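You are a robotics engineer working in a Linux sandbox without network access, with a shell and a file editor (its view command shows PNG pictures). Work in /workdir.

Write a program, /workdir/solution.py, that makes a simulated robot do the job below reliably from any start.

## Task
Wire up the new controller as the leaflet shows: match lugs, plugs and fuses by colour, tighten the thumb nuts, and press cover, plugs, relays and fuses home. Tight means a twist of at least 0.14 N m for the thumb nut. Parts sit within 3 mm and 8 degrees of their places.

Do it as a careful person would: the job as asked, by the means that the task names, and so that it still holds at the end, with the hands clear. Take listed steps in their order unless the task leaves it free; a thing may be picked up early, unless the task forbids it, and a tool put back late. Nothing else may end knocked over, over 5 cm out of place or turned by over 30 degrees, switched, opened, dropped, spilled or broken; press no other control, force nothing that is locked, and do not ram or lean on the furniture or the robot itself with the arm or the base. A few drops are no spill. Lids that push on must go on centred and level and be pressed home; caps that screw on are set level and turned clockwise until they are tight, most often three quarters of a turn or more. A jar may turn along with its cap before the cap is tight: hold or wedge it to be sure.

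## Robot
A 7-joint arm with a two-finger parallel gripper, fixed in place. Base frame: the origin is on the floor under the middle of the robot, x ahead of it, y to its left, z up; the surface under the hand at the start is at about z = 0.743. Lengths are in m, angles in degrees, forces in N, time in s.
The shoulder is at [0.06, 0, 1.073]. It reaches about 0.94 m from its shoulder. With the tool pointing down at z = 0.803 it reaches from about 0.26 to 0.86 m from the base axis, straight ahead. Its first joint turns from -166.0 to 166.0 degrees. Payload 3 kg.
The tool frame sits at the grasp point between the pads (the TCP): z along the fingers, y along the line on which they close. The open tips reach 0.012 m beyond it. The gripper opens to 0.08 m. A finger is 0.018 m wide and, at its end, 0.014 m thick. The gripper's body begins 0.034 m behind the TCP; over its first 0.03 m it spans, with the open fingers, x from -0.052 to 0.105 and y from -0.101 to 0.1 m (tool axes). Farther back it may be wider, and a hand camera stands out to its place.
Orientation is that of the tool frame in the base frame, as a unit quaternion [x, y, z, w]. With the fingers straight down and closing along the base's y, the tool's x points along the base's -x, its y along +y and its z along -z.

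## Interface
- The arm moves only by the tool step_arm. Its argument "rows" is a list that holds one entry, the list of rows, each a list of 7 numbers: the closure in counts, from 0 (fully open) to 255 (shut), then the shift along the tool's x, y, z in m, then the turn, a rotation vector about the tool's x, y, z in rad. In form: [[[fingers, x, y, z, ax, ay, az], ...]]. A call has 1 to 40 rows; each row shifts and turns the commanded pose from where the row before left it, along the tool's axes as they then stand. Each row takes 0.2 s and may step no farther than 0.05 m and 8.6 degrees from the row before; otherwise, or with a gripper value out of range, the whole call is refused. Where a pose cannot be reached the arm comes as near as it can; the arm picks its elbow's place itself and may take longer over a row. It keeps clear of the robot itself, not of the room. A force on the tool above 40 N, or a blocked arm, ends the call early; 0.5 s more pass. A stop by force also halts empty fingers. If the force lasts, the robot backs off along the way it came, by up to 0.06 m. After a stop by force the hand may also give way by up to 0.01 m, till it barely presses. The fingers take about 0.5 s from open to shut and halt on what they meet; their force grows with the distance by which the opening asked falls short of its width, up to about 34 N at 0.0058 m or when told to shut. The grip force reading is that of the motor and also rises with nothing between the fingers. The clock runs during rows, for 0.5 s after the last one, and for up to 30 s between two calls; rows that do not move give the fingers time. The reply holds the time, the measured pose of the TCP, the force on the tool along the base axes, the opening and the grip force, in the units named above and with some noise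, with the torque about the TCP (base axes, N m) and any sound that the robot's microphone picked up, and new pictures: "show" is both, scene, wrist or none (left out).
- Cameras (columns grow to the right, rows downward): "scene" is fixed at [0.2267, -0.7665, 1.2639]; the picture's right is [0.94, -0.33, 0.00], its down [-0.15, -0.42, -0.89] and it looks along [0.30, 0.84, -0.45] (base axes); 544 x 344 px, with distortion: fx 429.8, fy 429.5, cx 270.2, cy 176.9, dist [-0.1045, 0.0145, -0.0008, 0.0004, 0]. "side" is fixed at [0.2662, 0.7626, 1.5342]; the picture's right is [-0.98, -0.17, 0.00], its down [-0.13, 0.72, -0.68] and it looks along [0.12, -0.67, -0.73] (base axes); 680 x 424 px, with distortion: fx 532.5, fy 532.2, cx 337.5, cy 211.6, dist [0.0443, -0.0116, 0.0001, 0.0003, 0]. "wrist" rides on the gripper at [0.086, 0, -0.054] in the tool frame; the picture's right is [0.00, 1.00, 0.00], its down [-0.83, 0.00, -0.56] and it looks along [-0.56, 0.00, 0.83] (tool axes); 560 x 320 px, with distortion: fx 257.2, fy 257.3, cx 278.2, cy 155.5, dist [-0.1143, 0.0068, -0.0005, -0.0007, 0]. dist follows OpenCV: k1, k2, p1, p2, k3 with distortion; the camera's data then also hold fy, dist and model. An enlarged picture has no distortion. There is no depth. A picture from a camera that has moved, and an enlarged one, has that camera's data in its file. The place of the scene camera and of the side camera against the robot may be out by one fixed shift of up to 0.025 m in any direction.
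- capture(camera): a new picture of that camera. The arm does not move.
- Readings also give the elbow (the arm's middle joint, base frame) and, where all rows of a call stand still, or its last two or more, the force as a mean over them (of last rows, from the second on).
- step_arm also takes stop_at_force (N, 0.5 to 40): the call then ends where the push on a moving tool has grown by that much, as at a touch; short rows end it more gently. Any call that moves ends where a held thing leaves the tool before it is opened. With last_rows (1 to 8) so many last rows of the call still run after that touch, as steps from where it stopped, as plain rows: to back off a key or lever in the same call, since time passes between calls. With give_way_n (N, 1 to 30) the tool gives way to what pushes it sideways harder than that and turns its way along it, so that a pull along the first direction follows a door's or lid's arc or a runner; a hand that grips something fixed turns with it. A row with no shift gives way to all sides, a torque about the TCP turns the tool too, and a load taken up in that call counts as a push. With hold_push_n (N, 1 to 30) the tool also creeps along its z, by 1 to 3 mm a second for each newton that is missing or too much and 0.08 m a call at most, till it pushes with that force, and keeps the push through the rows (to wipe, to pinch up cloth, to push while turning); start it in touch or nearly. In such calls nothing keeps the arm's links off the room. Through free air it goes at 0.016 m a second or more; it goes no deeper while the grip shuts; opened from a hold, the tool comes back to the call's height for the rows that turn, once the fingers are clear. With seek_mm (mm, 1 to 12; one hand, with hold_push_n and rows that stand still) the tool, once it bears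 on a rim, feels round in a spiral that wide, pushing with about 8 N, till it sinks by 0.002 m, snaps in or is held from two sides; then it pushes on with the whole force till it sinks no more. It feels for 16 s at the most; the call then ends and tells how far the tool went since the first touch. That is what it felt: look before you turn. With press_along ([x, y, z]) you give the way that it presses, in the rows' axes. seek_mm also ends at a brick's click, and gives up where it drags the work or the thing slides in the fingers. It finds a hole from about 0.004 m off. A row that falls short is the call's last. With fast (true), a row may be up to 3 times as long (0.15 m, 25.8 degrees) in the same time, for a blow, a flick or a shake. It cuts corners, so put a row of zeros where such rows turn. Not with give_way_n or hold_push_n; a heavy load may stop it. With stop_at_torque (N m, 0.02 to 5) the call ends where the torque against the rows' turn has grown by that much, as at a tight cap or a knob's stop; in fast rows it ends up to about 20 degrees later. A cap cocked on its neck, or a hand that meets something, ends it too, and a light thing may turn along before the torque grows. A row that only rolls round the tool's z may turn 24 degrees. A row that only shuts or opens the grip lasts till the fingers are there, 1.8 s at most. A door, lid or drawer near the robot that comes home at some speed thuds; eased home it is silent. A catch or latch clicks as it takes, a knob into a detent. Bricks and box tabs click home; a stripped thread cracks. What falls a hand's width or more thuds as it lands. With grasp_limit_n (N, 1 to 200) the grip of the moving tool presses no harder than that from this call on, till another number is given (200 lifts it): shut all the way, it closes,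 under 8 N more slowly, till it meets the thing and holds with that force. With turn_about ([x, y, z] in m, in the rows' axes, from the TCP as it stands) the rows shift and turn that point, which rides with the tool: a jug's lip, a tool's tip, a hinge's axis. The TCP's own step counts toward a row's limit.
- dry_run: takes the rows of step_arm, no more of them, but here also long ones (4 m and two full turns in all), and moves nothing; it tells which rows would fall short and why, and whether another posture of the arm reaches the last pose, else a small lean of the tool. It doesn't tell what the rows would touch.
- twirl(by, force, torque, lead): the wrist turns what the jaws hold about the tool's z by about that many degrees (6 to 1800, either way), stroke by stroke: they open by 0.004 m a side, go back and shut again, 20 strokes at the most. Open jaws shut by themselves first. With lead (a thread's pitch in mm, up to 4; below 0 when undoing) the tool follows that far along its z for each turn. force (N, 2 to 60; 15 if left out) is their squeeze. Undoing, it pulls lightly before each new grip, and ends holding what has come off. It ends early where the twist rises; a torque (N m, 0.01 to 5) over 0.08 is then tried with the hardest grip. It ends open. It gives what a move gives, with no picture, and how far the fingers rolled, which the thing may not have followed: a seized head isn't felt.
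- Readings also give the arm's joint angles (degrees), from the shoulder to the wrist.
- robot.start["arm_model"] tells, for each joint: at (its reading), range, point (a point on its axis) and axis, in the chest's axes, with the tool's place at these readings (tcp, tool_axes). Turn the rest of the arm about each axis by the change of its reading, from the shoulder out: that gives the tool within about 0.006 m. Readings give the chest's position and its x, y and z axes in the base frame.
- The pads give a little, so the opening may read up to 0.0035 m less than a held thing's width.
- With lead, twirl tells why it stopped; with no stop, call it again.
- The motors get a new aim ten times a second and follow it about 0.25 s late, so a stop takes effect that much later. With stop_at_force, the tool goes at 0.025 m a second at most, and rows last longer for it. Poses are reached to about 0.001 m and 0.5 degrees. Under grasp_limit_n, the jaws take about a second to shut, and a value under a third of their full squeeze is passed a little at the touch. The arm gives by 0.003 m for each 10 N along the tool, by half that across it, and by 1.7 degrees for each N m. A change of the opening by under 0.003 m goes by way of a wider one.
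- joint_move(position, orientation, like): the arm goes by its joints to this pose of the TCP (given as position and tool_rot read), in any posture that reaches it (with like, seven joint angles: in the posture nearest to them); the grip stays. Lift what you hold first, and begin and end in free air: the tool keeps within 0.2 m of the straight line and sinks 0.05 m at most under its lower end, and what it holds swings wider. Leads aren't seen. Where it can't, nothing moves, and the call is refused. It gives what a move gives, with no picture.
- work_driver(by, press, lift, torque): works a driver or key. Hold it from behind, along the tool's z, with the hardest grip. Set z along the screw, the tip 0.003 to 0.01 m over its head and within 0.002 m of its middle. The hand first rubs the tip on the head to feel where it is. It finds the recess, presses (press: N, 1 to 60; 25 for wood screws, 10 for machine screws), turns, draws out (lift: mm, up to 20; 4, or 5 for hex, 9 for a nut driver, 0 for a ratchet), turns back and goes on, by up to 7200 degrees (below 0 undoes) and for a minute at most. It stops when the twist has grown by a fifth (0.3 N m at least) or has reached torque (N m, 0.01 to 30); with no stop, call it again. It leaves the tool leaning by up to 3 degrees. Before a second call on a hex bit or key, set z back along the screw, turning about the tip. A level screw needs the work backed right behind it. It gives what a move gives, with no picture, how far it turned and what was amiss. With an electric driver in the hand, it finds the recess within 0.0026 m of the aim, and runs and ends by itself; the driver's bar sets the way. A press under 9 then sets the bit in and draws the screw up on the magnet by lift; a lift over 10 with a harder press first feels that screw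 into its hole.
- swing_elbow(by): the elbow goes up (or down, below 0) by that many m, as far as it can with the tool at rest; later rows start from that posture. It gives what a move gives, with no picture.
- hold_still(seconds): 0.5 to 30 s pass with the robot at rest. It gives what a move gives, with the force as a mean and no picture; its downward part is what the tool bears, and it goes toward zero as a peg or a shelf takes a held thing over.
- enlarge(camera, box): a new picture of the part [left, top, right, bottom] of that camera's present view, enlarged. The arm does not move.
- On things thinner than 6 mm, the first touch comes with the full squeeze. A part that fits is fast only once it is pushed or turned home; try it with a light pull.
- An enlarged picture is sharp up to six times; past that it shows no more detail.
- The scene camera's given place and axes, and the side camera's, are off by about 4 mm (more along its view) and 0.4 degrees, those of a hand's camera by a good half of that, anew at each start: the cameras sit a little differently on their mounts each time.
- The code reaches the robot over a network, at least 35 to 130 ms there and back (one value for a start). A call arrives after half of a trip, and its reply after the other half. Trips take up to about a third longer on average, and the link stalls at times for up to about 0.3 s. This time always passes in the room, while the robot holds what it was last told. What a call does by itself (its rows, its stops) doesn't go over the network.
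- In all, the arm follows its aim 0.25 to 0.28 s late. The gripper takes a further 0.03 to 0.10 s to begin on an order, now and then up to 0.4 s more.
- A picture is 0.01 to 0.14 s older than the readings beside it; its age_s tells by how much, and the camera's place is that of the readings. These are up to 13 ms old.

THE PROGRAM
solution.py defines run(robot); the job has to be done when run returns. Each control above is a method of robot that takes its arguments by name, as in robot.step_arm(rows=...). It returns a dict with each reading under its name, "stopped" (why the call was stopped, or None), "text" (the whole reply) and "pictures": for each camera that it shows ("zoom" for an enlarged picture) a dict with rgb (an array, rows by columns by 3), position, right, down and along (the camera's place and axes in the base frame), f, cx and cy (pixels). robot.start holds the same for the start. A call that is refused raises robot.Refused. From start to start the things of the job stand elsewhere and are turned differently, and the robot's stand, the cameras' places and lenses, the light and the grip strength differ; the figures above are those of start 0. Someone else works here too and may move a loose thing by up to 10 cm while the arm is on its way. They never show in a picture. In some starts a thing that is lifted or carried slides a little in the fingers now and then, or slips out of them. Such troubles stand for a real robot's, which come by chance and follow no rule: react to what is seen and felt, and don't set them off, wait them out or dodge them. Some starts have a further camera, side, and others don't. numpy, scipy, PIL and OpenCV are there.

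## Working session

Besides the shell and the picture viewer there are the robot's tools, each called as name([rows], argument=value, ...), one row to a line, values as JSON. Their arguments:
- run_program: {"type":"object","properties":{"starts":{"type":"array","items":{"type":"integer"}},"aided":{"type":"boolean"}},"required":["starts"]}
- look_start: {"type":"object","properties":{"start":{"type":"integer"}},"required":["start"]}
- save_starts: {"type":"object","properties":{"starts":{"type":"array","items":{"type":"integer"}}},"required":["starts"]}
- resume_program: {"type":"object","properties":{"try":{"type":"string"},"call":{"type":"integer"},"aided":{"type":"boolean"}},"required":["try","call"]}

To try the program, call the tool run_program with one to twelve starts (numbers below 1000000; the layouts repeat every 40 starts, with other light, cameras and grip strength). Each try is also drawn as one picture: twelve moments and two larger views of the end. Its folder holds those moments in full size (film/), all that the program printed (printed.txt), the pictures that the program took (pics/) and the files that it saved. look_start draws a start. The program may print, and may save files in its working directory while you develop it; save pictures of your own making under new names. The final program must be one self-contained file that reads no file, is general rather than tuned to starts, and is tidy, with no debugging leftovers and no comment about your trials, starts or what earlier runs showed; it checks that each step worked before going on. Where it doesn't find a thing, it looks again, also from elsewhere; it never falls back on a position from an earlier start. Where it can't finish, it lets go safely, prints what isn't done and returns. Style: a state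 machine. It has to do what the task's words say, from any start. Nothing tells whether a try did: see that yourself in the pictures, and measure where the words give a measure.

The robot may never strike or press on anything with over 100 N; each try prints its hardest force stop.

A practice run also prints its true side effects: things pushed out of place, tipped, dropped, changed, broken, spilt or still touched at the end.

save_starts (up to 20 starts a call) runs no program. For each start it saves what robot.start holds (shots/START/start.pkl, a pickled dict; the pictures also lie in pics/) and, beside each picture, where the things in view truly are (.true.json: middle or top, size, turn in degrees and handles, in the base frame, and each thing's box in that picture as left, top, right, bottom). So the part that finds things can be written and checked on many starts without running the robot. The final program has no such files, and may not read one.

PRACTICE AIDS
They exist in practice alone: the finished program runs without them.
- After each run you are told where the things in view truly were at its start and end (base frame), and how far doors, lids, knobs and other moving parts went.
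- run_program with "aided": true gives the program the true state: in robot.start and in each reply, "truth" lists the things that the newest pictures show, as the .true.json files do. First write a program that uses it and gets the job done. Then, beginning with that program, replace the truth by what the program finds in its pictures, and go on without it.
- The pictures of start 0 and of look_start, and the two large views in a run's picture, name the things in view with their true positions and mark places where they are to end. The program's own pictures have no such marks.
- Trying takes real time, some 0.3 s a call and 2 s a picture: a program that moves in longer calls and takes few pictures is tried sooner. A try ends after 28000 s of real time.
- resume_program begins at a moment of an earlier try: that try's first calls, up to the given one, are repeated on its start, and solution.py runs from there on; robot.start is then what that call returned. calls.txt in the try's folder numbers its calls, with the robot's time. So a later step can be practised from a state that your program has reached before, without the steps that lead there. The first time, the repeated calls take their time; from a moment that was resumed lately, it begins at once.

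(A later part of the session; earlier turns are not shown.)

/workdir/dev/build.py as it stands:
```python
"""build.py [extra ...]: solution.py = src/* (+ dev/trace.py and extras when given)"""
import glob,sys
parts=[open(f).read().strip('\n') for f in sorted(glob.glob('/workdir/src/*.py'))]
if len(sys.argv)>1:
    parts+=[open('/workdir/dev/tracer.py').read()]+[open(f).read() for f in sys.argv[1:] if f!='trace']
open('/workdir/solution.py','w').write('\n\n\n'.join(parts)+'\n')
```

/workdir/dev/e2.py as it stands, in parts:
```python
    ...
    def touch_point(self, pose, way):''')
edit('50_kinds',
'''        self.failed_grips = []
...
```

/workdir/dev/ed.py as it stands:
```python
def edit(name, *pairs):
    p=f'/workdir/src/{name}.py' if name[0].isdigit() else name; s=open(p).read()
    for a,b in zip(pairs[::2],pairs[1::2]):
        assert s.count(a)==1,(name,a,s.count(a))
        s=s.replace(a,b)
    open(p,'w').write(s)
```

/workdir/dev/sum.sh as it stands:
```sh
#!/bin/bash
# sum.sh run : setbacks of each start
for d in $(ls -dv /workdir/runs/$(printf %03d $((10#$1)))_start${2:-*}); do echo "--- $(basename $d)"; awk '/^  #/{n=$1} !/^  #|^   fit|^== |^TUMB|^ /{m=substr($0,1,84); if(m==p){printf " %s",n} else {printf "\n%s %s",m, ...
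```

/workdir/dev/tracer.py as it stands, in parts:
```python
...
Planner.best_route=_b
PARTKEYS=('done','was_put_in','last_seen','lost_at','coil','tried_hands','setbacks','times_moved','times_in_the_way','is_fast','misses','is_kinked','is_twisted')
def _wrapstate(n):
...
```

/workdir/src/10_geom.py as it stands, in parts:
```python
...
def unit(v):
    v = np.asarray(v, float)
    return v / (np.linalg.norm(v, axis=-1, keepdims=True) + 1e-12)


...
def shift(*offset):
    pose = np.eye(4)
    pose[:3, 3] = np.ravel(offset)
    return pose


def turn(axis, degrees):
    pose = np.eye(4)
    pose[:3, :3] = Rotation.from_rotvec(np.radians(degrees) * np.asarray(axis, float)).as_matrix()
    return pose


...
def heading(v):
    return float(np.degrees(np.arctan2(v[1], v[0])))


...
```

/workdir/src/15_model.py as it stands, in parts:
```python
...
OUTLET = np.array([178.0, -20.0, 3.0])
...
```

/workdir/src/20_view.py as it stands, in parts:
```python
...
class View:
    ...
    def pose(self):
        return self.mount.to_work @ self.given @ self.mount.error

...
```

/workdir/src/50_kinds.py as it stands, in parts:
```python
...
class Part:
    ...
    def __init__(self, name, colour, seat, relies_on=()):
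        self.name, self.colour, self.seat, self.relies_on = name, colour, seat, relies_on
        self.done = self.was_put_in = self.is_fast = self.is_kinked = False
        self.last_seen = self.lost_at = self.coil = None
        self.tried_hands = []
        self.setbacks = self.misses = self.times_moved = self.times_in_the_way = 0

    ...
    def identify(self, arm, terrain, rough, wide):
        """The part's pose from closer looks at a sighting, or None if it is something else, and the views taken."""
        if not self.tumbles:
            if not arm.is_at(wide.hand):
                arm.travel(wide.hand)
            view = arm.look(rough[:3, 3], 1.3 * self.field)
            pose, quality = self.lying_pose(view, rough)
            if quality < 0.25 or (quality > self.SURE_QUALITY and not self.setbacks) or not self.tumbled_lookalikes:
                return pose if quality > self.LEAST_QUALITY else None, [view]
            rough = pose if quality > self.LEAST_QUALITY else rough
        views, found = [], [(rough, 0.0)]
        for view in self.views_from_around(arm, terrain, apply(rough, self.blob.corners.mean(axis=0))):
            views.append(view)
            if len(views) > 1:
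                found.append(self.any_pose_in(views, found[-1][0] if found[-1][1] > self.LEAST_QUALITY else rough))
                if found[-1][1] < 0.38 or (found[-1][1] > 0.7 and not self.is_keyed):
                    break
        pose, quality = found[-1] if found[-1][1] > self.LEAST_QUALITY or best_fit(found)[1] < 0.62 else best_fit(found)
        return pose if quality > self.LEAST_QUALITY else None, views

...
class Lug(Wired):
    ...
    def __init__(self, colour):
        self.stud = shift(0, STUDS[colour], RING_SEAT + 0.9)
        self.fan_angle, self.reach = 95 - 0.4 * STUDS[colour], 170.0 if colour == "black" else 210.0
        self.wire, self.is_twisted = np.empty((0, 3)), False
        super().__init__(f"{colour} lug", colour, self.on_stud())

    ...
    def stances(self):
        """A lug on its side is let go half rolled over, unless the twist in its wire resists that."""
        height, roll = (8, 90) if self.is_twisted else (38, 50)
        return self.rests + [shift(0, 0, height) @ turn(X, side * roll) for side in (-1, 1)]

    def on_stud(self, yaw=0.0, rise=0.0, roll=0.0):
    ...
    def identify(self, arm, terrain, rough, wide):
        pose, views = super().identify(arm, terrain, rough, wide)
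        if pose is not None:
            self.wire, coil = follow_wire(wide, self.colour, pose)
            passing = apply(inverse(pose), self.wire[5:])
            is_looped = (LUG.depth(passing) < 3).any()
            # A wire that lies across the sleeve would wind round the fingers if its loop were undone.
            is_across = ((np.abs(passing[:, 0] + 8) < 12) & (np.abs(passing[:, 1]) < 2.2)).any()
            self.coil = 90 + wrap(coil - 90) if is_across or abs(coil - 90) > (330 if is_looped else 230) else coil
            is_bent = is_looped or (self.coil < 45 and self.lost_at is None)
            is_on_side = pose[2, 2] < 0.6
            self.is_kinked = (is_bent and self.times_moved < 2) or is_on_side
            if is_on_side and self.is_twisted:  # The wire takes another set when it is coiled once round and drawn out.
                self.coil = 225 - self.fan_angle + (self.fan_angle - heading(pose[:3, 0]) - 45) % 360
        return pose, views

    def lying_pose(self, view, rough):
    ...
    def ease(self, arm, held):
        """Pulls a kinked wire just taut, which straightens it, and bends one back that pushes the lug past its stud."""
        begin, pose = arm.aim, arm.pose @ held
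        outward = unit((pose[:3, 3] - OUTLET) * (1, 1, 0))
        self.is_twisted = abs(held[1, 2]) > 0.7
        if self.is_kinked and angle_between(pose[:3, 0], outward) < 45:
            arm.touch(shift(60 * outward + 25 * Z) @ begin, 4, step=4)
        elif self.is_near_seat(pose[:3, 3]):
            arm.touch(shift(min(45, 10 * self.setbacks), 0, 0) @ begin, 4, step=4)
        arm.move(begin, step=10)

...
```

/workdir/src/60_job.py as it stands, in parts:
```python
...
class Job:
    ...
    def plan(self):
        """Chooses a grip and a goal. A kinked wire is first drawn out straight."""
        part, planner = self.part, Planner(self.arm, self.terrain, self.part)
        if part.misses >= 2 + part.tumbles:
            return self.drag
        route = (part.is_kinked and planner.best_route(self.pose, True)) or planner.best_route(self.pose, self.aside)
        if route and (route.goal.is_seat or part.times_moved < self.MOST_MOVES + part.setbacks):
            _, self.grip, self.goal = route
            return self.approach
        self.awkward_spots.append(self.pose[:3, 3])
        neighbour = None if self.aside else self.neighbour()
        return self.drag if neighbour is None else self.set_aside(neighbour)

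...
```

View /tmp/m.png

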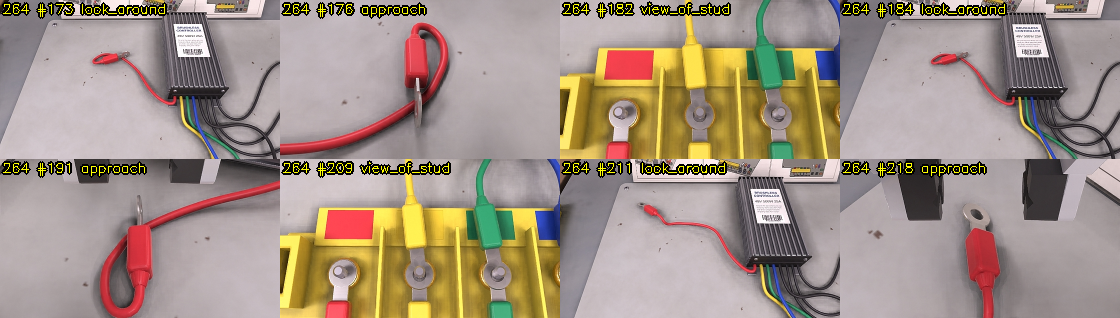

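```bash
cd /workdir; for f in 036_start162 036_start167 038_start202 039_start219 039_start242; do echo "--- $f"; grep -E 'route cost|== plan|fit any_pose_in|== set_down' runs/$f/trace.txt | grep -B2 -A4 -E 'route cost.* 38\.\]' | grep -E 'route|set_down|any_pose' | awk '/any_pose/{a=$0;next} /route/{sub(/.*at\[/,"[",a); sub(/ +route cost/,"",$0); print a " |" $0; a=""} /set_down/{print "   " $2,$3,$4}' | tr -s ' ' | cut -c1-150 | head -14; done
```

```text
--- 036_start162
[118.8 100.7 8.6] x[-0.95 -0.32 -0. ] z[ 0.27 -0.79 -0.55] | 28.5 w11/22 y19 l-0 m52 -> [122. 149. 38.] y169 l-40 m50 coil 341
 set_down green lug
[121.6 129.2 11.9] x[ 0.49 -0.81 0.33] z[-0.81 -0.28 0.51] | 22.1 w11/27 y-38 l-26 m17 -> [110. 60. 38.] y161 l-40 m48 coil 239
 set_down green lug
[285.8 175.2 7.7] x[0.33 0.95 0.01] z[ 0.75 -0.26 0.6 ] | 19.3 w11/20 y71 l-14 m50 -> [223. 144. 38.] y180 l-40 m44 coil 109
 set_down red lug
[217.8 147.7 8.2] x[-0.99 0.15 -0.01] z[ 0.13 0.82 -0.56] | 19.9 w11/23 y171 l0 m56 -> [156. 114. 38.] y180 l40 m40 coil 9
 set_down red lug
 | 8.9 w11/22 y24 l-10 m43 -> seat y-0 l-10 m29 coil -24
--- 036_start167
[132. 18.9 16.8] x[-0.15 -0.99 0.02] z[-0.8 0.14 0.58] | 20.6 w11/23 y-100 l-1 m20 -> [ 90. 114. 38.] y121 l-40 m59 coil 279
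[123.3 5.9 18.7] x[ 0.1 -0.93 0.36] z[-0.5 0.26 0.82] | 19.9 w11/27 y-73 l-4 m41 -> [101. -78. 5.] y136 l20 m24 coil 264
[159.6 -58. 9.8] x[0.46 0.8 0.39] z[ 0.88 -0.46 -0.11] | 27.4 w11/29 y18 l-23 m11 -> [ 74. -35. 38.] y150 l40 m39 coil 120
[159.5 -57.8 9.7] x[0.47 0.79 0.4 ] z[ 0.88 -0.46 -0.12] | 24.2 w11/29 y18 l-24 m6 -> [ 73. -35. 38.] y149 l40 m39 coil 121
--- 038_start202
[289.4 181.8 8. ] x[0.46 0.89 0.01] z[ 0.65 -0.35 0.67] | 20.0 w11/20 y62 l-14 m49 -> [227. 150. 38.] y180 l40 m44 coil 118
 set_down red lug
[228.4 151.2 8.2] x[-0.98 0.22 0.01] z[ 0.17 0.75 -0.64] | 19.5 w11/20 y-12 l14 m53 -> [166. 119. 38.] y0 l-40 m41 coil 13
 set_down red lug
--- 039_start219
[119.5 188.2 9.1] x[-0.39 0.92 -0.02] z[ 0.92 0.39 -0.08] | 23.5 w11/20 y113 l1 m55 -> [209. 176. 38.] y112 l-40 m4 coil 67
 set_down blue lug
[211.5 190.5 7. ] x[-0.07 1. 0.04] z[-0.99 -0.07 0.15] | 19.3 w11/16 y94 l-2 m56 -> [119. 180. 38.] y112 l-40 m50 coil 86
 set_down blue lug
[108.6 194.1 9.2] x[-0.47 0.88 -0.1 ] z[ 0.72 0.31 -0.62] | 22.0 w11/21 y-66 l-16 m19 -> [ 79. 128. 38.] y-0 l40 m5 coil 62
 set_down blue lug
[ 66.9 155.4 9.1] x[-0.98 0.19 -0.06] z[ 0.19 0.87 -0.46] | 20.7 w11/22 y153 l14 m58 -> [117. 174. 38.] y112 l-40 m51 coil 11
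 set_down blue lug
--- 039_start242
[289.8 184.5 7.8] x[0.46 0.89 0.01] z[ 0.67 -0.35 0.66] | 19.9 w11/20 y62 l-14 m49 -> [228. 152. 38.] y180 l40 m44 coil 117
 set_down red lug
 | 15.6 w11/23 y29 l0 m53 -> [179. 120. 6.] y0 l-0 m58 coil -29
 set_down red lug
```

```bash
cd /workdir; cp /tmp/src_043/*.py src/; cd dev; cat > e1.py <<'E'
from ed import edit
edit('50_kinds',
'''        """A lug on its side is let go half rolled over: backwards or, if its twisted wire resists that, onwards."""
        return self.rests + [shift(0, 0, 38) @ turn(X, side * (130 if self.times_moved % 2 else 50)) for side in (-1, 1)]
''','''        """A lug on its side is let go half rolled over, unless the twist in its wire resists that."""
        height, roll = (8, 90) if self.is_twisted else (38, 50)
        return self.rests + [shift(0, 0, height) @ turn(X, side * roll) for side in (-1, 1)]
''',
'''        self.wire = np.empty((0, 3))
        super''','''        self.wire, self.is_twisted = np.empty((0, 3)), False
        super''',
'''            self.is_kinked = (is_bent and self.times_moved < 2) or pose[2, 2] < 0.6
''','''            is_on_side = pose[2, 2] < 0.6
            self.is_kinked = (is_bent and self.times_moved < 2) or is_on_side
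            self.is_twisted = is_on_side and self.times_on_side > 1
            if self.is_twisted:  # The wire takes another set when it is coiled once round and then drawn out.
                self.coil = 225 - self.fan_angle + (self.fan_angle - heading(pose[:3, 0]) - 45) % 360
''',
'''        outward = unit((pose[:3, 3] - OUTLET) * (1, 1, 0))
''','''        outward = unit((pose[:3, 3] - OUTLET) * (1, 1, 0))
        self.times_on_side += abs(held[1, 2]) > 0.7
''',
'''self.times_moved = self.times_in_the_way = 0''','''self.times_moved = self.times_in_the_way = self.times_on_side = 0''',
'''            if quality < 0.25 or (quality > self.SURE_QUALITY and not self.setbacks) or not self.tumbled_lookalikes:
''','''            is_sure = quality > self.SURE_QUALITY and not (self.setbacks or self.times_on_side)
            if is_sure or quality < 0.25 or not self.tumbled_lookalikes:
''')
edit('60_job','part.times_moved < self.MOST_MOVES + part.setbacks','part.times_moved < self.MOST_MOVES + part.setbacks + min(part.times_on_side, 6)')
edit('/workdir/dev/tracer.py',"'is_twisted')","'times_on_side')")
E
python e1.py; cd ..; python dev/build.py trace; mkdir -p /tmp/src_052; cp src/*.py /tmp/src_052/
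```

```text
(no output)
```

run_program(starts=[275,276,277,279,280,281,282,287,298,299,304,310])

```text
start 275: the program ran to its end; ended at 1591 s after 891 calls; force stops 0; side effects: none; picture: runs/052_start275/film.png
truly, at the start (base frame, m): red power lug middle [0.403, 0.58, 0.749], turned 49.0 degrees; yellow power lug middle [0.38, 0.617, 0.749], turned -47.0 degrees; green power lug middle [0.354, 0.58, 0.748], turned -50.0 degrees; blue power lug middle [0.348, 0.536, 0.748], turned -42.0 degrees; black power lug middle [0.38, 0.458, 0.748], turned -49.0 degrees; thumb nut middle [0.123, 0.521, 0.75], turned -49.0 degrees; thumb nut middle [0.154, 0.496, 0.75], turned -23.0 degrees; thumb nut middle [0.167, 0.452, 0.75], turned -55.0 degrees; thumb nut middle [0.206, 0.418, 0.75], turned -42.0 degrees; thumb nut middle [0.244, 0.404, 0.75], turned -45.0 degrees; terminal cover middle [0.314, 0.674, 0.752], turned 47.0 degrees; white throttle plug middle [0.65, 0.295, 0.749], turned 44.0 degrees; orange hall plug middle [0.702, 0.295, 0.749], turned 43.0 degrees; purple brake plug middle [0.746, 0.35, 0.749], turned 39.0 degrees; power relay middle [0.177, 0.559, 0.765], turned -45.0 degrees; power relay middle [0.217, 0.518, 0.765], turned -45.0 degrees
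truly, at the end (base frame, m): red power lug middle [0.362, 0.409, 0.761], turned 44.0 degrees; yellow power lug middle [0.39, 0.379, 0.761], turned 45.0 degrees; green power lug middle [0.419, 0.349, 0.761], turned 46.0 degrees; blue power lug middle [0.45, 0.319, 0.761], turned 47.0 degrees; black power lug middle [0.479, 0.29, 0.761], turned 44.0 degrees; thumb nut middle [0.466, 0.276, 0.772], turned 17.0 degrees; thumb nut middle [0.407, 0.336, 0.772], turned 51.0 degrees; thumb nut middle [0.436, 0.306, 0.772], turned -106.0 degrees; thumb nut middle [0.377, 0.366, 0.772], turned -103.0 degrees; thumb nut middle [0.347, 0.395, 0.772], turned 60.0 degrees; terminal cover middle [0.407, 0.336, 0.777], turned -45.0 degrees; white throttle plug middle [0.559, 0.279, 0.76], turned -45.0 degrees; orange hall plug middle [0.585, 0.252, 0.759], turned -44.0 degrees; purple brake plug middle [0.612, 0.225, 0.759], turned -45.0 degrees; power relay middle [0.49, 0.196, 0.774], turned -45.0 degrees; power relay middle [0.53, 0.155, 0.775], turned -46.0 degrees

start 276: the program ran to its end; ended at 1674 s after 1033 calls; force stops 0; side effects: wr nut5 on the floor; picture: runs/052_start276/film.png
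truly, at the start (base frame, m): red power lug middle [0.402, 0.611, 0.748], turned 102.0 degrees; yellow power lug middle [0.345, 0.642, 0.748], turned -45.0 degrees; green power lug middle [0.337, 0.598, 0.748], turned -50.0 degrees; blue power lug middle [0.297, 0.586, 0.749], turned -39.0 degrees; black power lug middle [0.339, 0.52, 0.748], turned -48.0 degrees; thumb nut middle [0.077, 0.573, 0.75], turned -18.0 degrees; thumb nut middle [0.098, 0.528, 0.75], turned -66.0 degrees; thumb nut middle [0.209, 0.464, 0.75], turned -55.0 degrees; thumb nut middle [0.159, 0.479, 0.75], turned 111.0 degrees; thumb nut middle [0.202, 0.397, 0.75], turned -167.0 degrees; terminal cover middle [0.241, 0.74, 0.752], turned -164.0 degrees; white throttle plug middle [0.643, 0.283, 0.749], turned 37.0 degrees; orange hall plug middle [0.658, 0.344, 0.749], turned 42.0 degrees; purple brake plug middle [0.726, 0.36, 0.749], turned 37.0 degrees; power relay middle [0.141, 0.594, 0.765], turned -45.0 degrees; power relay middle [0.182, 0.554, 0.765], turned -45.0 degrees
truly, at the end (base frame, m): red power lug middle [0.322, 0.447, 0.762], turned 59.0 degrees; yellow power lug middle [0.354, 0.414, 0.761], turned 47.0 degrees; green power lug middle [0.384, 0.385, 0.761], turned 47.0 degrees; blue power lug middle [0.414, 0.355, 0.761], turned 46.0 degrees; black power lug middle [0.444, 0.324, 0.761], turned 42.0 degrees; thumb nut middle [0.342, 0.401, 0.772], turned 25.0 degrees; thumb nut middle [0.371, 0.371, 0.772], turned 43.0 degrees; thumb nut middle [0.431, 0.312, 0.772], turned -83.0 degrees; thumb nut middle [0.401, 0.342, 0.772], turned 117.0 degrees; thumb nut middle [-0.887, -0.028, 0.01], turned 149.0 degrees; terminal cover middle [0.371, 0.371, 0.777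], turned -45.0 degrees; white throttle plug middle [0.522, 0.314, 0.758], turned -44.0 degrees; orange hall plug middle [0.549, 0.287, 0.759], turned -45.0 degrees; purple brake plug middle [0.576, 0.26, 0.758], turned -45.0 degrees; power relay middle [0.454, 0.231, 0.775], turned -45.0 degrees; power relay middle [0.495, 0.191, 0.775], turned -45.0 degrees

start 277: the program ran to its end; ended at 2430 s after 1374 calls; force stops 1, the hardest at 40 N; side effects: none; picture: runs/052_start277/film.png
truly, at the start (base frame, m): red power lug middle [0.461, 0.598, 0.749], turned 162.0 degrees; yellow power lug middle [0.433, 0.635, 0.748], turned -41.0 degrees; green power lug middle [0.408, 0.599, 0.748], turned -39.0 degrees; blue power lug middle [0.399, 0.565, 0.748], turned -42.0 degrees; black power lug middle [0.408, 0.505, 0.748], turned -40.0 degrees; thumb nut middle [0.163, 0.556, 0.75], turned -133.0 degrees; thumb nut middle [0.22, 0.525, 0.75], turned 2.0 degrees; thumb nut middle [0.182, 0.503, 0.75], turned 128.0 degrees; thumb nut middle [0.242, 0.443, 0.75], turned -52.0 degrees; thumb nut middle [0.349, 0.332, 0.75], turned -137.0 degrees; terminal cover middle [0.393, 0.773, 0.752], turned 50.0 degrees; white throttle plug middle [0.695, 0.267, 0.749], turned 48.0 degrees; orange hall plug middle [0.734, 0.336, 0.749], turned 46.0 degrees; purple brake plug middle [0.785, 0.348, 0.749], turned 52.0 degrees; power relay middle [0.212, 0.594, 0.765], turned -45.0 degrees; power relay middle [0.252, 0.554, 0.765], turned -45.0 degrees
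truly, at the end (base frame, m): red power lug middle [0.397, 0.444, 0.761], turned 45.0 degrees; yellow power lug middle [0.425, 0.414, 0.761], turned 45.0 degrees; green power lug middle [0.454, 0.385, 0.761], turned 48.0 degrees; blue power lug middle [0.484, 0.355, 0.761], turned 48.0 degrees; black power lug middle [0.515, 0.324, 0.761], turned 43.0 degrees; thumb nut middle [0.501, 0.312, 0.772], turned -39.0 degrees; thumb nut middle [0.412, 0.401, 0.772], turned 137.0 degrees; thumb nut middle [0.442, 0.371, 0.772], turned -160.0 degrees; thumb nut middle [0.472, 0.342, 0.772], turned 60.0 degrees; thumb nut middle [0.383, 0.431, 0.772], turned -161.0 degrees; terminal cover middle [0.442, 0.371, 0.777], turned -45.0 degrees; white throttle plug middle [0.593, 0.314, 0.758], turned -45.0 degrees; orange hall plug middle [0.62, 0.287, 0.758], turned -44.0 degrees; purple brake plug middle [0.647, 0.26, 0.759], turned -45.0 degrees; power relay middle [0.525, 0.231, 0.775], turned -45.0 degrees; power relay middle [0.565, 0.19, 0.775], turned -45.0 degrees

start 279: the program ran to its end; ended at 1412 s after 805 calls; force stops 2, the hardest at 40 N; side effects: none; picture: runs/052_start279/film.png
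truly, at the start (base frame, m): red power lug middle [0.5, 0.621, 0.748], turned -68.0 degrees; yellow power lug middle [0.442, 0.588, 0.748], turned -52.0 degrees; green power lug middle [0.388, 0.546, 0.748], turned -44.0 degrees; blue power lug middle [0.422, 0.477, 0.748], turned -52.0 degrees; black power lug middle [0.386, 0.455, 0.748], turned -47.0 degrees; thumb nut middle [0.15, 0.476, 0.75], turned -46.0 degrees; thumb nut middle [0.196, 0.4, 0.75], turned -39.0 degrees; thumb nut middle [0.255, 0.369, 0.75], turned -34.0 degrees; thumb nut middle [0.276, 0.411, 0.75], turned 170.0 degrees; thumb nut middle [0.281, 0.332, 0.75], turned -77.0 degrees; terminal cover middle [0.334, 0.697, 0.752], turned -162.0 degrees; white throttle plug middle [0.675, 0.227, 0.749], turned 38.0 degrees; orange hall plug middle [0.747, 0.244, 0.749], turned 53.0 degrees; purple brake plug middle [0.761, 0.308, 0.749], turned 50.0 degrees; power relay middle [0.191, 0.521, 0.765], turned 108.0 degrees; power relay middle [0.252, 0.483, 0.765], turned -45.0 degrees
truly, at the end (base frame, m): red power lug middle [0.396, 0.373, 0.761], turned 44.0 degrees; yellow power lug middle [0.424, 0.344, 0.761], turned 48.0 degrees; green power lug middle [0.455, 0.314, 0.761], turned 45.0 degrees; blue power lug middle [0.485, 0.284, 0.761], turned 44.0 degrees; black power lug middle [0.515, 0.254, 0.761], turned 43.0 degrees; thumb nut middle [0.501, 0.241, 0.772], turned 49.0 degrees; thumb nut middle [0.442, 0.301, 0.772], turned 38.0 degrees; thumb nut middle [0.383, 0.36, 0.772], turned -23.0 degrees; thumb nut middle [0.412, 0.33, 0.772], turned -5.0 degrees; thumb nut middle [0.472, 0.271, 0.772], turned 120.0 degrees; terminal cover middle [0.442, 0.301, 0.777], turned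 -45.0 degrees; white throttle plug middle [0.593, 0.243, 0.759], turned -45.0 degrees; orange hall plug middle [0.62, 0.216, 0.759], turned -45.0 degrees; purple brake plug middle [0.647, 0.189, 0.759], turned -45.0 degrees; power relay middle [0.565, 0.12, 0.775], turned -45.0 degrees; power relay middle [0.525, 0.16, 0.775], turned -46.0 degrees

start 280: the program ran to its end; ended at 2047 s after 1090 calls; force stops 6, the hardest at 40 N; side effects: none; picture: runs/052_start280/film.png
truly, at the start (base frame, m): red power lug middle [0.617, 0.283, 0.749], turned -115.0 degrees; yellow power lug middle [0.568, 0.274, 0.748], turned -90.0 degrees; green power lug middle [0.51, 0.258, 0.748], turned -90.0 degrees; blue power lug middle [0.471, 0.248, 0.748], turned -87.0 degrees; black power lug middle [0.441, 0.16, 0.748], turned -89.0 degrees; thumb nut middle [0.281, 0.378, 0.75], turned -94.0 degrees; thumb nut middle [0.308, 0.342, 0.75], turned -90.0 degrees; thumb nut middle [0.285, 0.272, 0.75], turned -87.0 degrees; thumb nut middle [0.29, 0.228, 0.75], turned -19.0 degrees; thumb nut middle [0.282, 0.092, 0.75], turned 155.0 degrees; terminal cover middle [0.577, 0.38, 0.752], turned -1.0 degrees; white throttle plug middle [0.485, -0.187, 0.749], turned -2.0 degrees; orange hall plug middle [0.55, -0.175, 0.749], turned 5.0 degrees; purple brake plug middle [0.606, -0.207, 0.749], turned 0.0 degrees; power relay middle [0.37, 0.37, 0.765], turned -90.0 degrees; power relay middle [0.373, 0.304, 0.765], turned 178.0 degrees
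truly, at the end (base frame, m): red power lug middle [0.395, 0.134, 0.761], turned 1.0 degrees; yellow power lug middle [0.393, 0.092, 0.761], turned 0.0 degrees; green power lug middle [0.393, 0.05, 0.761], turned 2.0 degrees; blue power lug middle [0.394, 0.008, 0.761], turned 1.0 degrees; black power lug middle [0.393, -0.035, 0.761], turned -4.0 degrees; thumb nut middle [0.375, 0.134, 0.772], turned -108.0 degrees; thumb nut middle [0.375, 0.092, 0.772], turned -12.0 degrees; thumb nut middle [0.375, 0.05, 0.772], turned 173.0 degrees; thumb nut middle [0.375, -0.034, 0.772], turned -39.0 degrees; thumb nut middle [0.375, 0.008, 0.772], turned 81.0 degrees; terminal cover middle [0.375, 0.05, 0.778], turned 90.0 degrees; white throttle plug middle [0.441, -0.098, 0.758], turned -90.0 degrees; orange hall plug middle [0.441, -0.136, 0.759], turned -89.0 degrees; purple brake plug middle [0.441, -0.174, 0.759], turned -90.0 degrees; power relay middle [0.335, -0.108, 0.775], turned -90.0 degrees; power relay middle [0.335, -0.165, 0.774], turned -90.0 degrees

start 281: the program ran to its end; ended at 1765 s after 945 calls; force stops 1, the hardest at 40 N; side effects: none; picture: runs/052_start281/film.png
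truly, at the start (base frame, m): red power lug middle [0.602, 0.256, 0.748], turned -97.0 degrees; yellow power lug middle [0.573, 0.19, 0.748], turned 79.0 degrees; green power lug middle [0.53, 0.214, 0.748], turned -94.0 degrees; blue power lug middle [0.479, 0.241, 0.748], turned -83.0 degrees; black power lug middle [0.458, 0.076, 0.749], turned -71.0 degrees; thumb nut middle [0.299, 0.387, 0.75], turned -64.0 degrees; thumb nut middle [0.315, 0.335, 0.75], turned -92.0 degrees; thumb nut middle [0.268, 0.31, 0.75], turned -31.0 degrees; thumb nut middle [0.301, 0.256, 0.75], turned -86.0 degrees; thumb nut middle [0.289, 0.209, 0.75], turned -118.0 degrees; terminal cover middle [0.622, 0.416, 0.752], turned -1.0 degrees; white throttle plug middle [0.485, -0.168, 0.749], turned 4.0 degrees; orange hall plug middle [0.534, -0.203, 0.749], turned -4.0 degrees; purple brake plug middle [0.581, -0.178, 0.749], turned 4.0 degrees; power relay middle [0.37, 0.37, 0.765], turned -90.0 degrees; power relay middle [0.431, 0.318, 0.756], turned 90.0 degrees
truly, at the end (base frame, m): red power lug middle [0.394, 0.135, 0.761], turned 1.0 degrees; yellow power lug middle [0.393, 0.092, 0.761], turned 0.0 degrees; green power lug middle [0.393, 0.051, 0.761], turned 2.0 degrees; blue power lug middle [0.394, 0.007, 0.761], turned -1.0 degrees; black power lug middle [0.394, -0.034, 0.761], turned -2.0 degrees; thumb nut middle [0.375, -0.034, 0.772], turned -14.0 degrees; thumb nut middle [0.375, 0.092, 0.772], turned -179.0 degrees; thumb nut middle [0.375, 0.134, 0.772], turned -32.0 degrees; thumb nut middle [0.375, 0.05, 0.772], turned -163.0 degrees; thumb nut middle [0.375, 0.008, 0.772], turned 42.0 degrees; terminal cover middle [0.375, 0.05, 0.777], turned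 -90.0 degrees; white throttle plug middle [0.441, -0.098, 0.758], turned -90.0 degrees; orange hall plug middle [0.441, -0.135, 0.758], turned -89.0 degrees; purple brake plug middle [0.441, -0.174, 0.759], turned -90.0 degrees; power relay middle [0.335, -0.108, 0.774], turned -90.0 degrees; power relay middle [0.335, -0.165, 0.774], turned -90.0 degrees

start 282: the program ran to its end; ended at 2431 s after 1051 calls; force stops 0; side effects: none; picture: runs/052_start282/film.png
truly, at the start (base frame, m): red power lug middle [0.32, 0.511, 0.749], turned -146.0 degrees; yellow power lug middle [0.297, 0.555, 0.748], turned -44.0 degrees; green power lug middle [0.305, 0.466, 0.75], turned 37.0 degrees; blue power lug middle [0.259, 0.481, 0.749], turned -38.0 degrees; black power lug middle [0.247, 0.443, 0.748], turned -45.0 degrees; thumb nut middle [-0.001, 0.486, 0.75], turned 52.0 degrees; thumb nut middle [0.037, 0.455, 0.75], turned -33.0 degrees; thumb nut middle [0.079, 0.423, 0.75], turned -42.0 degrees; thumb nut middle [0.132, 0.379, 0.75], turned 101.0 degrees; thumb nut middle [0.138, 0.298, 0.75], turned 93.0 degrees; terminal cover middle [0.194, 0.646, 0.752], turned 40.0 degrees; white throttle plug middle [0.532, 0.234, 0.749], turned 44.0 degrees; orange hall plug middle [0.599, 0.23, 0.749], turned 52.0 degrees; purple brake plug middle [0.644, 0.292, 0.749], turned 44.0 degrees; power relay middle [0.071, 0.523, 0.765], turned -45.0 degrees; power relay middle [0.111, 0.483, 0.765], turned -45.0 degrees
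truly, at the end (base frame, m): red power lug middle [0.38, 0.626, 0.75], turned -52.0 degrees; yellow power lug middle [0.281, 0.347, 0.761], turned 60.0 degrees; green power lug middle [0.294, 0.459, 0.74], turned 36.0 degrees; blue power lug middle [0.342, 0.285, 0.761], turned 49.0 degrees; black power lug middle [0.373, 0.254, 0.763], turned 43.0 degrees; thumb nut middle [-0.001, 0.486, 0.75], turned 52.0 degrees; thumb nut middle [0.037, 0.455, 0.75], turned -33.0 degrees; thumb nut middle [0.079, 0.423, 0.75], turned -42.0 degrees; thumb nut middle [0.132, 0.379, 0.75], turned 101.0 degrees; thumb nut middle [0.138, 0.298, 0.75], turned 93.0 degrees; terminal cover middle [0.194, 0.646, 0.752], turned 40.0 degrees; white throttle plug middle [0.563, 0.215, 0.749], turned 19.0 degrees; orange hall plug middle [0.601, 0.229, 0.749], turned 48.0 degrees; purple brake plug middle [0.644, 0.292, 0.749], turned 44.0 degrees; power relay middle [0.071, 0.523, 0.765], turned -45.0 degrees; power relay middle [0.111, 0.483, 0.765], turned -45.0 degrees

start 287: the program ran to its end; ended at 1872 s after 1057 calls; force stops 3, the hardest at 40 N; side effects: none; picture: runs/052_start287/film.png
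truly, at the start (base frame, m): red power lug middle [0.416, 0.468, 0.748], turned 61.0 degrees; yellow power lug middle [0.396, 0.417, 0.749], turned -17.0 degrees; green power lug middle [0.333, 0.47, 0.748], turned -49.0 degrees; blue power lug middle [0.364, 0.322, 0.748], turned -52.0 degrees; black power lug middle [0.407, 0.328, 0.749], turned 48.0 degrees; thumb nut middle [0.071, 0.398, 0.75], turned -53.0 degrees; thumb nut middle [0.109, 0.354, 0.75], turned -43.0 degrees; thumb nut middle [0.145, 0.385, 0.75], turned 66.0 degrees; thumb nut middle [0.137, 0.328, 0.75], turned -51.0 degrees; thumb nut middle [0.217, 0.258, 0.75], turned 119.0 degrees; terminal cover middle [0.33, 0.696, 0.752], turned 71.0 degrees; white throttle plug middle [0.634, 0.126, 0.749], turned 48.0 degrees; orange hall plug middle [0.669, 0.162, 0.749], turned 43.0 degrees; purple brake plug middle [0.701, 0.236, 0.749], turned 41.0 degrees; power relay middle [0.188, 0.51, 0.76], turned -93.0 degrees; power relay middle [0.182, 0.412, 0.765], turned -45.0 degrees
truly, at the end (base frame, m): red power lug middle [0.325, 0.304, 0.761], turned 47.0 degrees; yellow power lug middle [0.356, 0.273, 0.761], turned 45.0 degrees; green power lug middle [0.383, 0.244, 0.761], turned 47.0 degrees; blue power lug middle [0.414, 0.214, 0.761], turned 48.0 degrees; black power lug middle [0.443, 0.184, 0.761], turned 45.0 degrees; thumb nut middle [0.312, 0.289, 0.772], turned -3.0 degrees; thumb nut middle [0.342, 0.26, 0.772], turned -112.0 degrees; thumb nut middle [0.401, 0.2, 0.772], turned -34.0 degrees; thumb nut middle [0.431, 0.17, 0.772], turned 21.0 degrees; thumb nut middle [0.371, 0.23, 0.772], turned 75.0 degrees; terminal cover middle [0.371, 0.23, 0.777], turned -45.0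 degrees; white throttle plug middle [0.523, 0.172, 0.759], turned -45.0 degrees; orange hall plug middle [0.549, 0.146, 0.759], turned -44.0 degrees; purple brake plug middle [0.577, 0.118, 0.759], turned -45.0 degrees; power relay middle [0.454, 0.089, 0.775], turned -45.0 degrees; power relay middle [0.495, 0.049, 0.775], turned -45.0 degrees

start 298: the program ran to its end; ended at 1768 s after 1005 calls; force stops 0; side effects: none; picture: runs/052_start298/film.png
truly, at the start (base frame, m): red power lug middle [0.584, -0.402, 0.748], turned -160.0 degrees; yellow power lug middle [0.554, -0.292, 0.749], turned -158.0 degrees; green power lug middle [0.474, -0.285, 0.748], turned -137.0 degrees; blue power lug middle [0.432, -0.259, 0.748], turned -131.0 degrees; black power lug middle [0.401, -0.237, 0.748], turned -137.0 degrees; thumb nut middle [0.422, -0.014, 0.75], turned -163.0 degrees; thumb nut middle [0.381, -0.035, 0.75], turned -172.0 degrees; thumb nut middle [0.352, -0.074, 0.75], turned -135.0 degrees; thumb nut middle [0.337, -0.114, 0.75], turned -135.0 degrees; thumb nut middle [0.3, -0.086, 0.75], turned 124.0 degrees; terminal cover middle [0.632, -0.187, 0.752], turned -67.0 degrees; white throttle plug middle [0.161, -0.565, 0.749], turned -49.0 degrees; orange hall plug middle [0.188, -0.594, 0.749], turned -47.0 degrees; purple brake plug middle [0.205, -0.63, 0.749], turned -40.0 degrees; power relay middle [0.453, -0.071, 0.765], turned -135.0 degrees; power relay middle [0.412, -0.111, 0.765], turned -135.0 degrees
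truly, at the end (base frame, m): red power lug middle [0.303, -0.255, 0.761], turned -43.0 degrees; yellow power lug middle [0.273, -0.285, 0.761], turned -48.0 degrees; green power lug middle [0.243, -0.313, 0.761], turned -44.0 degrees; blue power lug middle [0.213, -0.343, 0.761], turned -44.0 degrees; black power lug middle [0.184, -0.373, 0.761], turned -43.0 degrees; thumb nut middle [0.289, -0.241, 0.772], turned -124.0 degrees; thumb nut middle [0.23, -0.301, 0.772], turned 109.0 degrees; thumb nut middle [0.2, -0.33, 0.772], turned -101.0 degrees; thumb nut middle [0.26, -0.271, 0.772], turned -113.0 degrees; thumb nut middle [0.17, -0.36, 0.772], turned 115.0 degrees; terminal cover middle [0.23, -0.301, 0.777], turned 45.0 degrees; white throttle plug middle [0.172, -0.452, 0.758], turned -135.0 degrees; orange hall plug middle [0.145, -0.479, 0.759], turned -135.0 degrees; purple brake plug middle [0.119, -0.505, 0.758], turned -135.0 degrees; power relay middle [0.09, -0.384, 0.774], turned -136.0 degrees; power relay middle [0.049, -0.424, 0.775], turned -135.0 degrees

start 299: the program ran to its end; ended at 2454 s after 1393 calls; force stops 1, the hardest at 40 N; side effects: none; picture: runs/052_start299/film.png
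truly, at the start (base frame, m): red power lug middle [0.297, 0.518, 0.75], turned -37.0 degrees; yellow power lug middle [0.26, 0.564, 0.749], turned -50.0 degrees; green power lug middle [0.32, 0.472, 0.748], turned -139.0 degrees; blue power lug middle [0.293, 0.421, 0.75], turned 47.0 degrees; black power lug middle [0.26, 0.44, 0.748], turned -42.0 degrees; thumb nut middle [0.002, 0.47, 0.75], turned -30.0 degrees; thumb nut middle [0.04, 0.448, 0.75], turned -46.0 degrees; thumb nut middle [0.081, 0.43, 0.75], turned -56.0 degrees; thumb nut middle [0.113, 0.405, 0.75], turned -45.0 degrees; thumb nut middle [0.125, 0.357, 0.75], turned -34.0 degrees; terminal cover middle [0.182, 0.702, 0.752], turned 44.0 degrees; white throttle plug middle [0.559, 0.241, 0.749], turned 37.0 degrees; orange hall plug middle [0.606, 0.249, 0.749], turned 46.0 degrees; purple brake plug middle [0.659, 0.288, 0.749], turned 47.0 degrees; power relay middle [0.092, 0.587, 0.755], turned -29.0 degrees; power relay middle [0.111, 0.483, 0.765], turned -45.0 degrees
truly, at the end (base frame, m): red power lug middle [0.256, 0.373, 0.761], turned 40.0 degrees; yellow power lug middle [0.284, 0.344, 0.761], turned 47.0 degrees; green power lug middle [0.314, 0.314, 0.761], turned 45.0 degrees; blue power lug middle [0.343, 0.284, 0.761], turned 47.0 degrees; black power lug middle [0.373, 0.254, 0.761], turned 45.0 degrees; thumb nut middle [0.241, 0.36, 0.772], turned 95.0 degrees; thumb nut middle [0.271, 0.33, 0.772], turned 2.0 degrees; thumb nut middle [0.301, 0.301, 0.772], turned 60.0 degrees; thumb nut middle [0.36, 0.241, 0.772], turned 56.0 degrees; thumb nut middle [0.33, 0.271, 0.772], turned 171.0 degrees; terminal cover middle [0.301, 0.301, 0.777], turned 135.0 degrees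; white throttle plug middle [0.452, 0.243, 0.758], turned -44.0 degrees; orange hall plug middle [0.479, 0.216, 0.758], turned -44.0 degrees; purple brake plug middle [0.506, 0.189, 0.759], turned -45.0 degrees; power relay middle [0.424, 0.12, 0.775], turned -44.0 degrees; power relay middle [0.384, 0.16, 0.775], turned -45.0 degrees

start 304: the program ran to its end; ended at 2420 s after 1320 calls; force stops 1, the hardest at 40 N; side effects: none; picture: runs/052_start304/film.png
truly, at the start (base frame, m): red power lug middle [0.323, 0.509, 0.749], turned -135.0 degrees; yellow power lug middle [0.284, 0.579, 0.748], turned -49.0 degrees; green power lug middle [0.266, 0.541, 0.748], turned -40.0 degrees; blue power lug middle [0.334, 0.414, 0.748], turned -29.0 degrees; black power lug middle [0.277, 0.425, 0.748], turned -43.0 degrees; thumb nut middle [0.003, 0.484, 0.75], turned 72.0 degrees; thumb nut middle [0.028, 0.444, 0.75], turned -50.0 degrees; thumb nut middle [0.069, 0.416, 0.75], turned 75.0 degrees; thumb nut middle [0.117, 0.378, 0.75], turned -55.0 degrees; thumb nut middle [0.137, 0.338, 0.75], turned 134.0 degrees; terminal cover middle [0.182, 0.668, 0.752], turned 55.0 degrees; white throttle plug middle [0.568, 0.234, 0.749], turned 44.0 degrees; orange hall plug middle [0.595, 0.265, 0.749], turned 42.0 degrees; purple brake plug middle [0.648, 0.312, 0.749], turned 43.0 degrees; power relay middle [0.071, 0.523, 0.765], turned -45.0 degrees; power relay middle [0.111, 0.483, 0.765], turned -45.0 degrees
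truly, at the end (base frame, m): red power lug middle [0.256, 0.373, 0.761], turned 43.0 degrees; yellow power lug middle [0.284, 0.343, 0.761], turned 45.0 degrees; green power lug middle [0.312, 0.315, 0.761], turned 49.0 degrees; blue power lug middle [0.345, 0.284, 0.761], turned 42.0 degrees; black power lug middle [0.373, 0.254, 0.761], turned 44.0 degrees; thumb nut middle [0.241, 0.36, 0.772], turned 118.0 degrees; thumb nut middle [0.271, 0.33, 0.772], turned -87.0 degrees; thumb nut middle [0.301, 0.301, 0.772], turned -15.0 degrees; thumb nut middle [0.33, 0.271, 0.772], turned -105.0 degrees; thumb nut middle [0.36, 0.241, 0.772], turned -53.0 degrees; terminal cover middle [0.301, 0.301, 0.777], turned 135.0 degrees; white throttle plug middle [0.452, 0.243, 0.758], turned -45.0 degrees; orange hall plug middle [0.597, 0.265, 0.749], turned 38.0 degrees; purple brake plug middle [0.648, 0.312, 0.749], turned 43.0 degrees; power relay middle [0.071, 0.523, 0.765], turned -45.0 degrees; power relay middle [0.111, 0.483, 0.765], turned -45.0 degrees

start 310: the program ran to its end; ended at 1714 s after 979 calls; force stops 0; side effects: none; picture: runs/052_start310/film.png
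truly, at the start (base frame, m): red power lug middle [0.521, 0.528, 0.748], turned 53.0 degrees; yellow power lug middle [0.41, 0.513, 0.748], turned -37.0 degrees; green power lug middle [0.413, 0.448, 0.748], turned -46.0 degrees; blue power lug middle [0.394, 0.398, 0.748], turned -45.0 degrees; black power lug middle [0.448, 0.322, 0.748], turned 160.0 degrees; thumb nut middle [0.171, 0.411, 0.75], turned 47.0 degrees; thumb nut middle [0.137, 0.392, 0.75], turned 40.0 degrees; thumb nut middle [0.192, 0.348, 0.75], turned -60.0 degrees; thumb nut middle [0.25, 0.32, 0.75], turned -55.0 degrees; thumb nut middle [0.319, 0.193, 0.75], turned -110.0 degrees; terminal cover middle [0.348, 0.593, 0.752], turned 46.0 degrees; white throttle plug middle [0.688, 0.171, 0.749], turned 45.0 degrees; orange hall plug middle [0.724, 0.185, 0.749], turned 45.0 degrees; purple brake plug middle [0.777, 0.248, 0.749], turned 48.0 degrees; power relay middle [0.235, 0.494, 0.754], turned -115.0 degrees; power relay middle [0.252, 0.412, 0.765], turned -45.0 degrees
truly, at the end (base frame, m): red power lug middle [0.397, 0.303, 0.761], turned 46.0 degrees; yellow power lug middle [0.425, 0.273, 0.761], turned 45.0 degrees; green power lug middle [0.455, 0.243, 0.761], turned 45.0 degrees; blue power lug middle [0.485, 0.213, 0.761], turned 47.0 degrees; black power lug middle [0.515, 0.184, 0.761], turned 45.0 degrees; thumb nut middle [0.472, 0.2, 0.772], turned -149.0 degrees; thumb nut middle [0.383, 0.289, 0.772], turned -56.0 degrees; thumb nut middle [0.442, 0.23, 0.772], turned 25.0 degrees; thumb nut middle [0.412, 0.26, 0.772], turned -6.0 degrees; thumb nut middle [0.501, 0.17, 0.772], turned 126.0 degrees; terminal cover middle [0.442, 0.23, 0.777], turned 135.0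 degrees; white throttle plug middle [0.593, 0.172, 0.758], turned -45.0 degrees; orange hall plug middle [0.62, 0.145, 0.759], turned -45.0 degrees; purple brake plug middle [0.647, 0.118, 0.759], turned -45.0 degrees; power relay middle [0.566, 0.05, 0.774], turned -45.0 degrees; power relay middle [0.525, 0.089, 0.775], turned -45.0 degrees
```

```bash
cd /workdir/dev; ./sum.sh 052 | cut -c1-170 | head -130
```

```text
--- 052_start275
yellow lug: the red lug is in the way #75
red lug: it is no longer where it was seen #80
yellow lug: the red lug is in the way #87
nut black: it is no longer where it was seen #176
The controller is wired up. #891
--- 052_start276
nut black: stopped in row 19: the held thing left the tool; the co #160
nut red: it is nowhere to be seen #624 #763
SKIPPED nut red stud #767
green fuse: stopped in row 12: the held thing left the tool; the commanded pose is n #950
The controller is wired up. #1033
--- 052_start277
yellow lug: the red lug is in the way #123
red lug: it is no longer where it was seen #174
red lug: the fingers do not hold it as planned #199 #219
red lug: there was no room to grip it #238
red lug: the fingers do not hold it as planned #288
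red lug: the fingers meet something beside it #394 #579
red lug: there was no room to grip it #627
nut blue: its thread does not catch #788
nut blue: stopped in row 2: the force on the tool passed its limit #790
nut blue: it is not home yet #799
purple plug: it has slid in the fingers #1204 #1230
OUT OF TIME #1369
Not done: green fuse, orange fuse. #1374
--- 052_start279
The controller is wired up. #805
--- 052_start280
nut blue: the arm fell short of its goal #219 #238 #255 #272
cover: it does not go in #672 #690 #734 #758 #804 #821
The controller is wired up. #1090
--- 052_start281
The controller is wired up. #945
--- 052_start282
green lug: the red lug is in the way #69
green lug: it is no longer where it was seen #223
green lug: the yellow lug is in the way #308 #477
green lug: it is nowhere to be seen #726 #964
SKIPPED green lug #968
OUT OF TIME #1046
Not done: red lug, nut black stud, nut blue stud, thumb nu #1051
--- 052_start287
black lug: the blue lug is in the way #16
blue lug: the fingers do not hold it as planned #31
black lug: the blue lug is in the way #38
blue lug: there was no room to grip it #48
black lug: the blue lug is in the way #55
blue lug: there was no room to grip it #67
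black lug: the green lug is in the way #78
black lug: the blue lug is in the way #102
The controller is wired up. #1057
--- 052_start298
red lug: it has slid in the fingers #124
nut black: the arm fell short of its goal #278
nut black: it is not home yet #288
nut green: it is no longer where it was seen #443
The controller is wired up. #1005
--- 052_start299
blue lug: stopped in row 12: the force on the tool changed by as much as was asked;  #148 #183
blue lug: stopped in row 5: the force on the tool changed by as much as was asked; t #211
blue lug: stopped in row 4: the force on the tool changed by as much as was asked; t #240
blue lug: stopped in row 6: the force on the tool changed by as much as was asked; t #265
blue lug: stopped in row 20: the force on the tool changed by as much as was asked;  #321
blue lug: the green lug is in the way #336
green lug: it would tangle with the wire on top of it, so it stays #347
blue lug: stopped in row 7: the force on the tool changed by as much as was asked; t #369
yellow lug: the red lug is in the way #505
nut red: stopped in row 15: the held thing left the tool; the comm #975
green fuse: the fingers meet something beside it #1304 #1329
green fuse: stopped in row 10: the held thing left the tool; the commanded pose is n #1354
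OUT OF TIME #1388
Not done: orange fuse. #1393
--- 052_start304
black lug: the green fuse is in the way #28
green fuse: there was no room to grip it #41
green lug: the red lug is in the way #92
red lug: stopped in row 12: the force on the tool changed by as much as was asked; t #224
red lug: stopped in row 14: the force on the tool changed by as much as was asked; t #249
red lug: stopped in row 6: the force on the tool changed by as much as was asked; th #276 #304
red lug: stopped in row 7: the force on the tool changed by as much as was asked; th #332
red lug: stopped in row 6: the force on the tool changed by as much as was asked; th #469
red lug: the fingers do not hold it as planned #587
red lug: the fingers meet something beside it #615
red lug: there was no room to grip it #633
OUT OF TIME #1315
Not done: orange plug, purple plug, relay 1, relay 2, green fuse, orange fuse. #1320
--- 052_start310
yellow lug: it is not home yet #199 #221
The controller is wired up. #979
```

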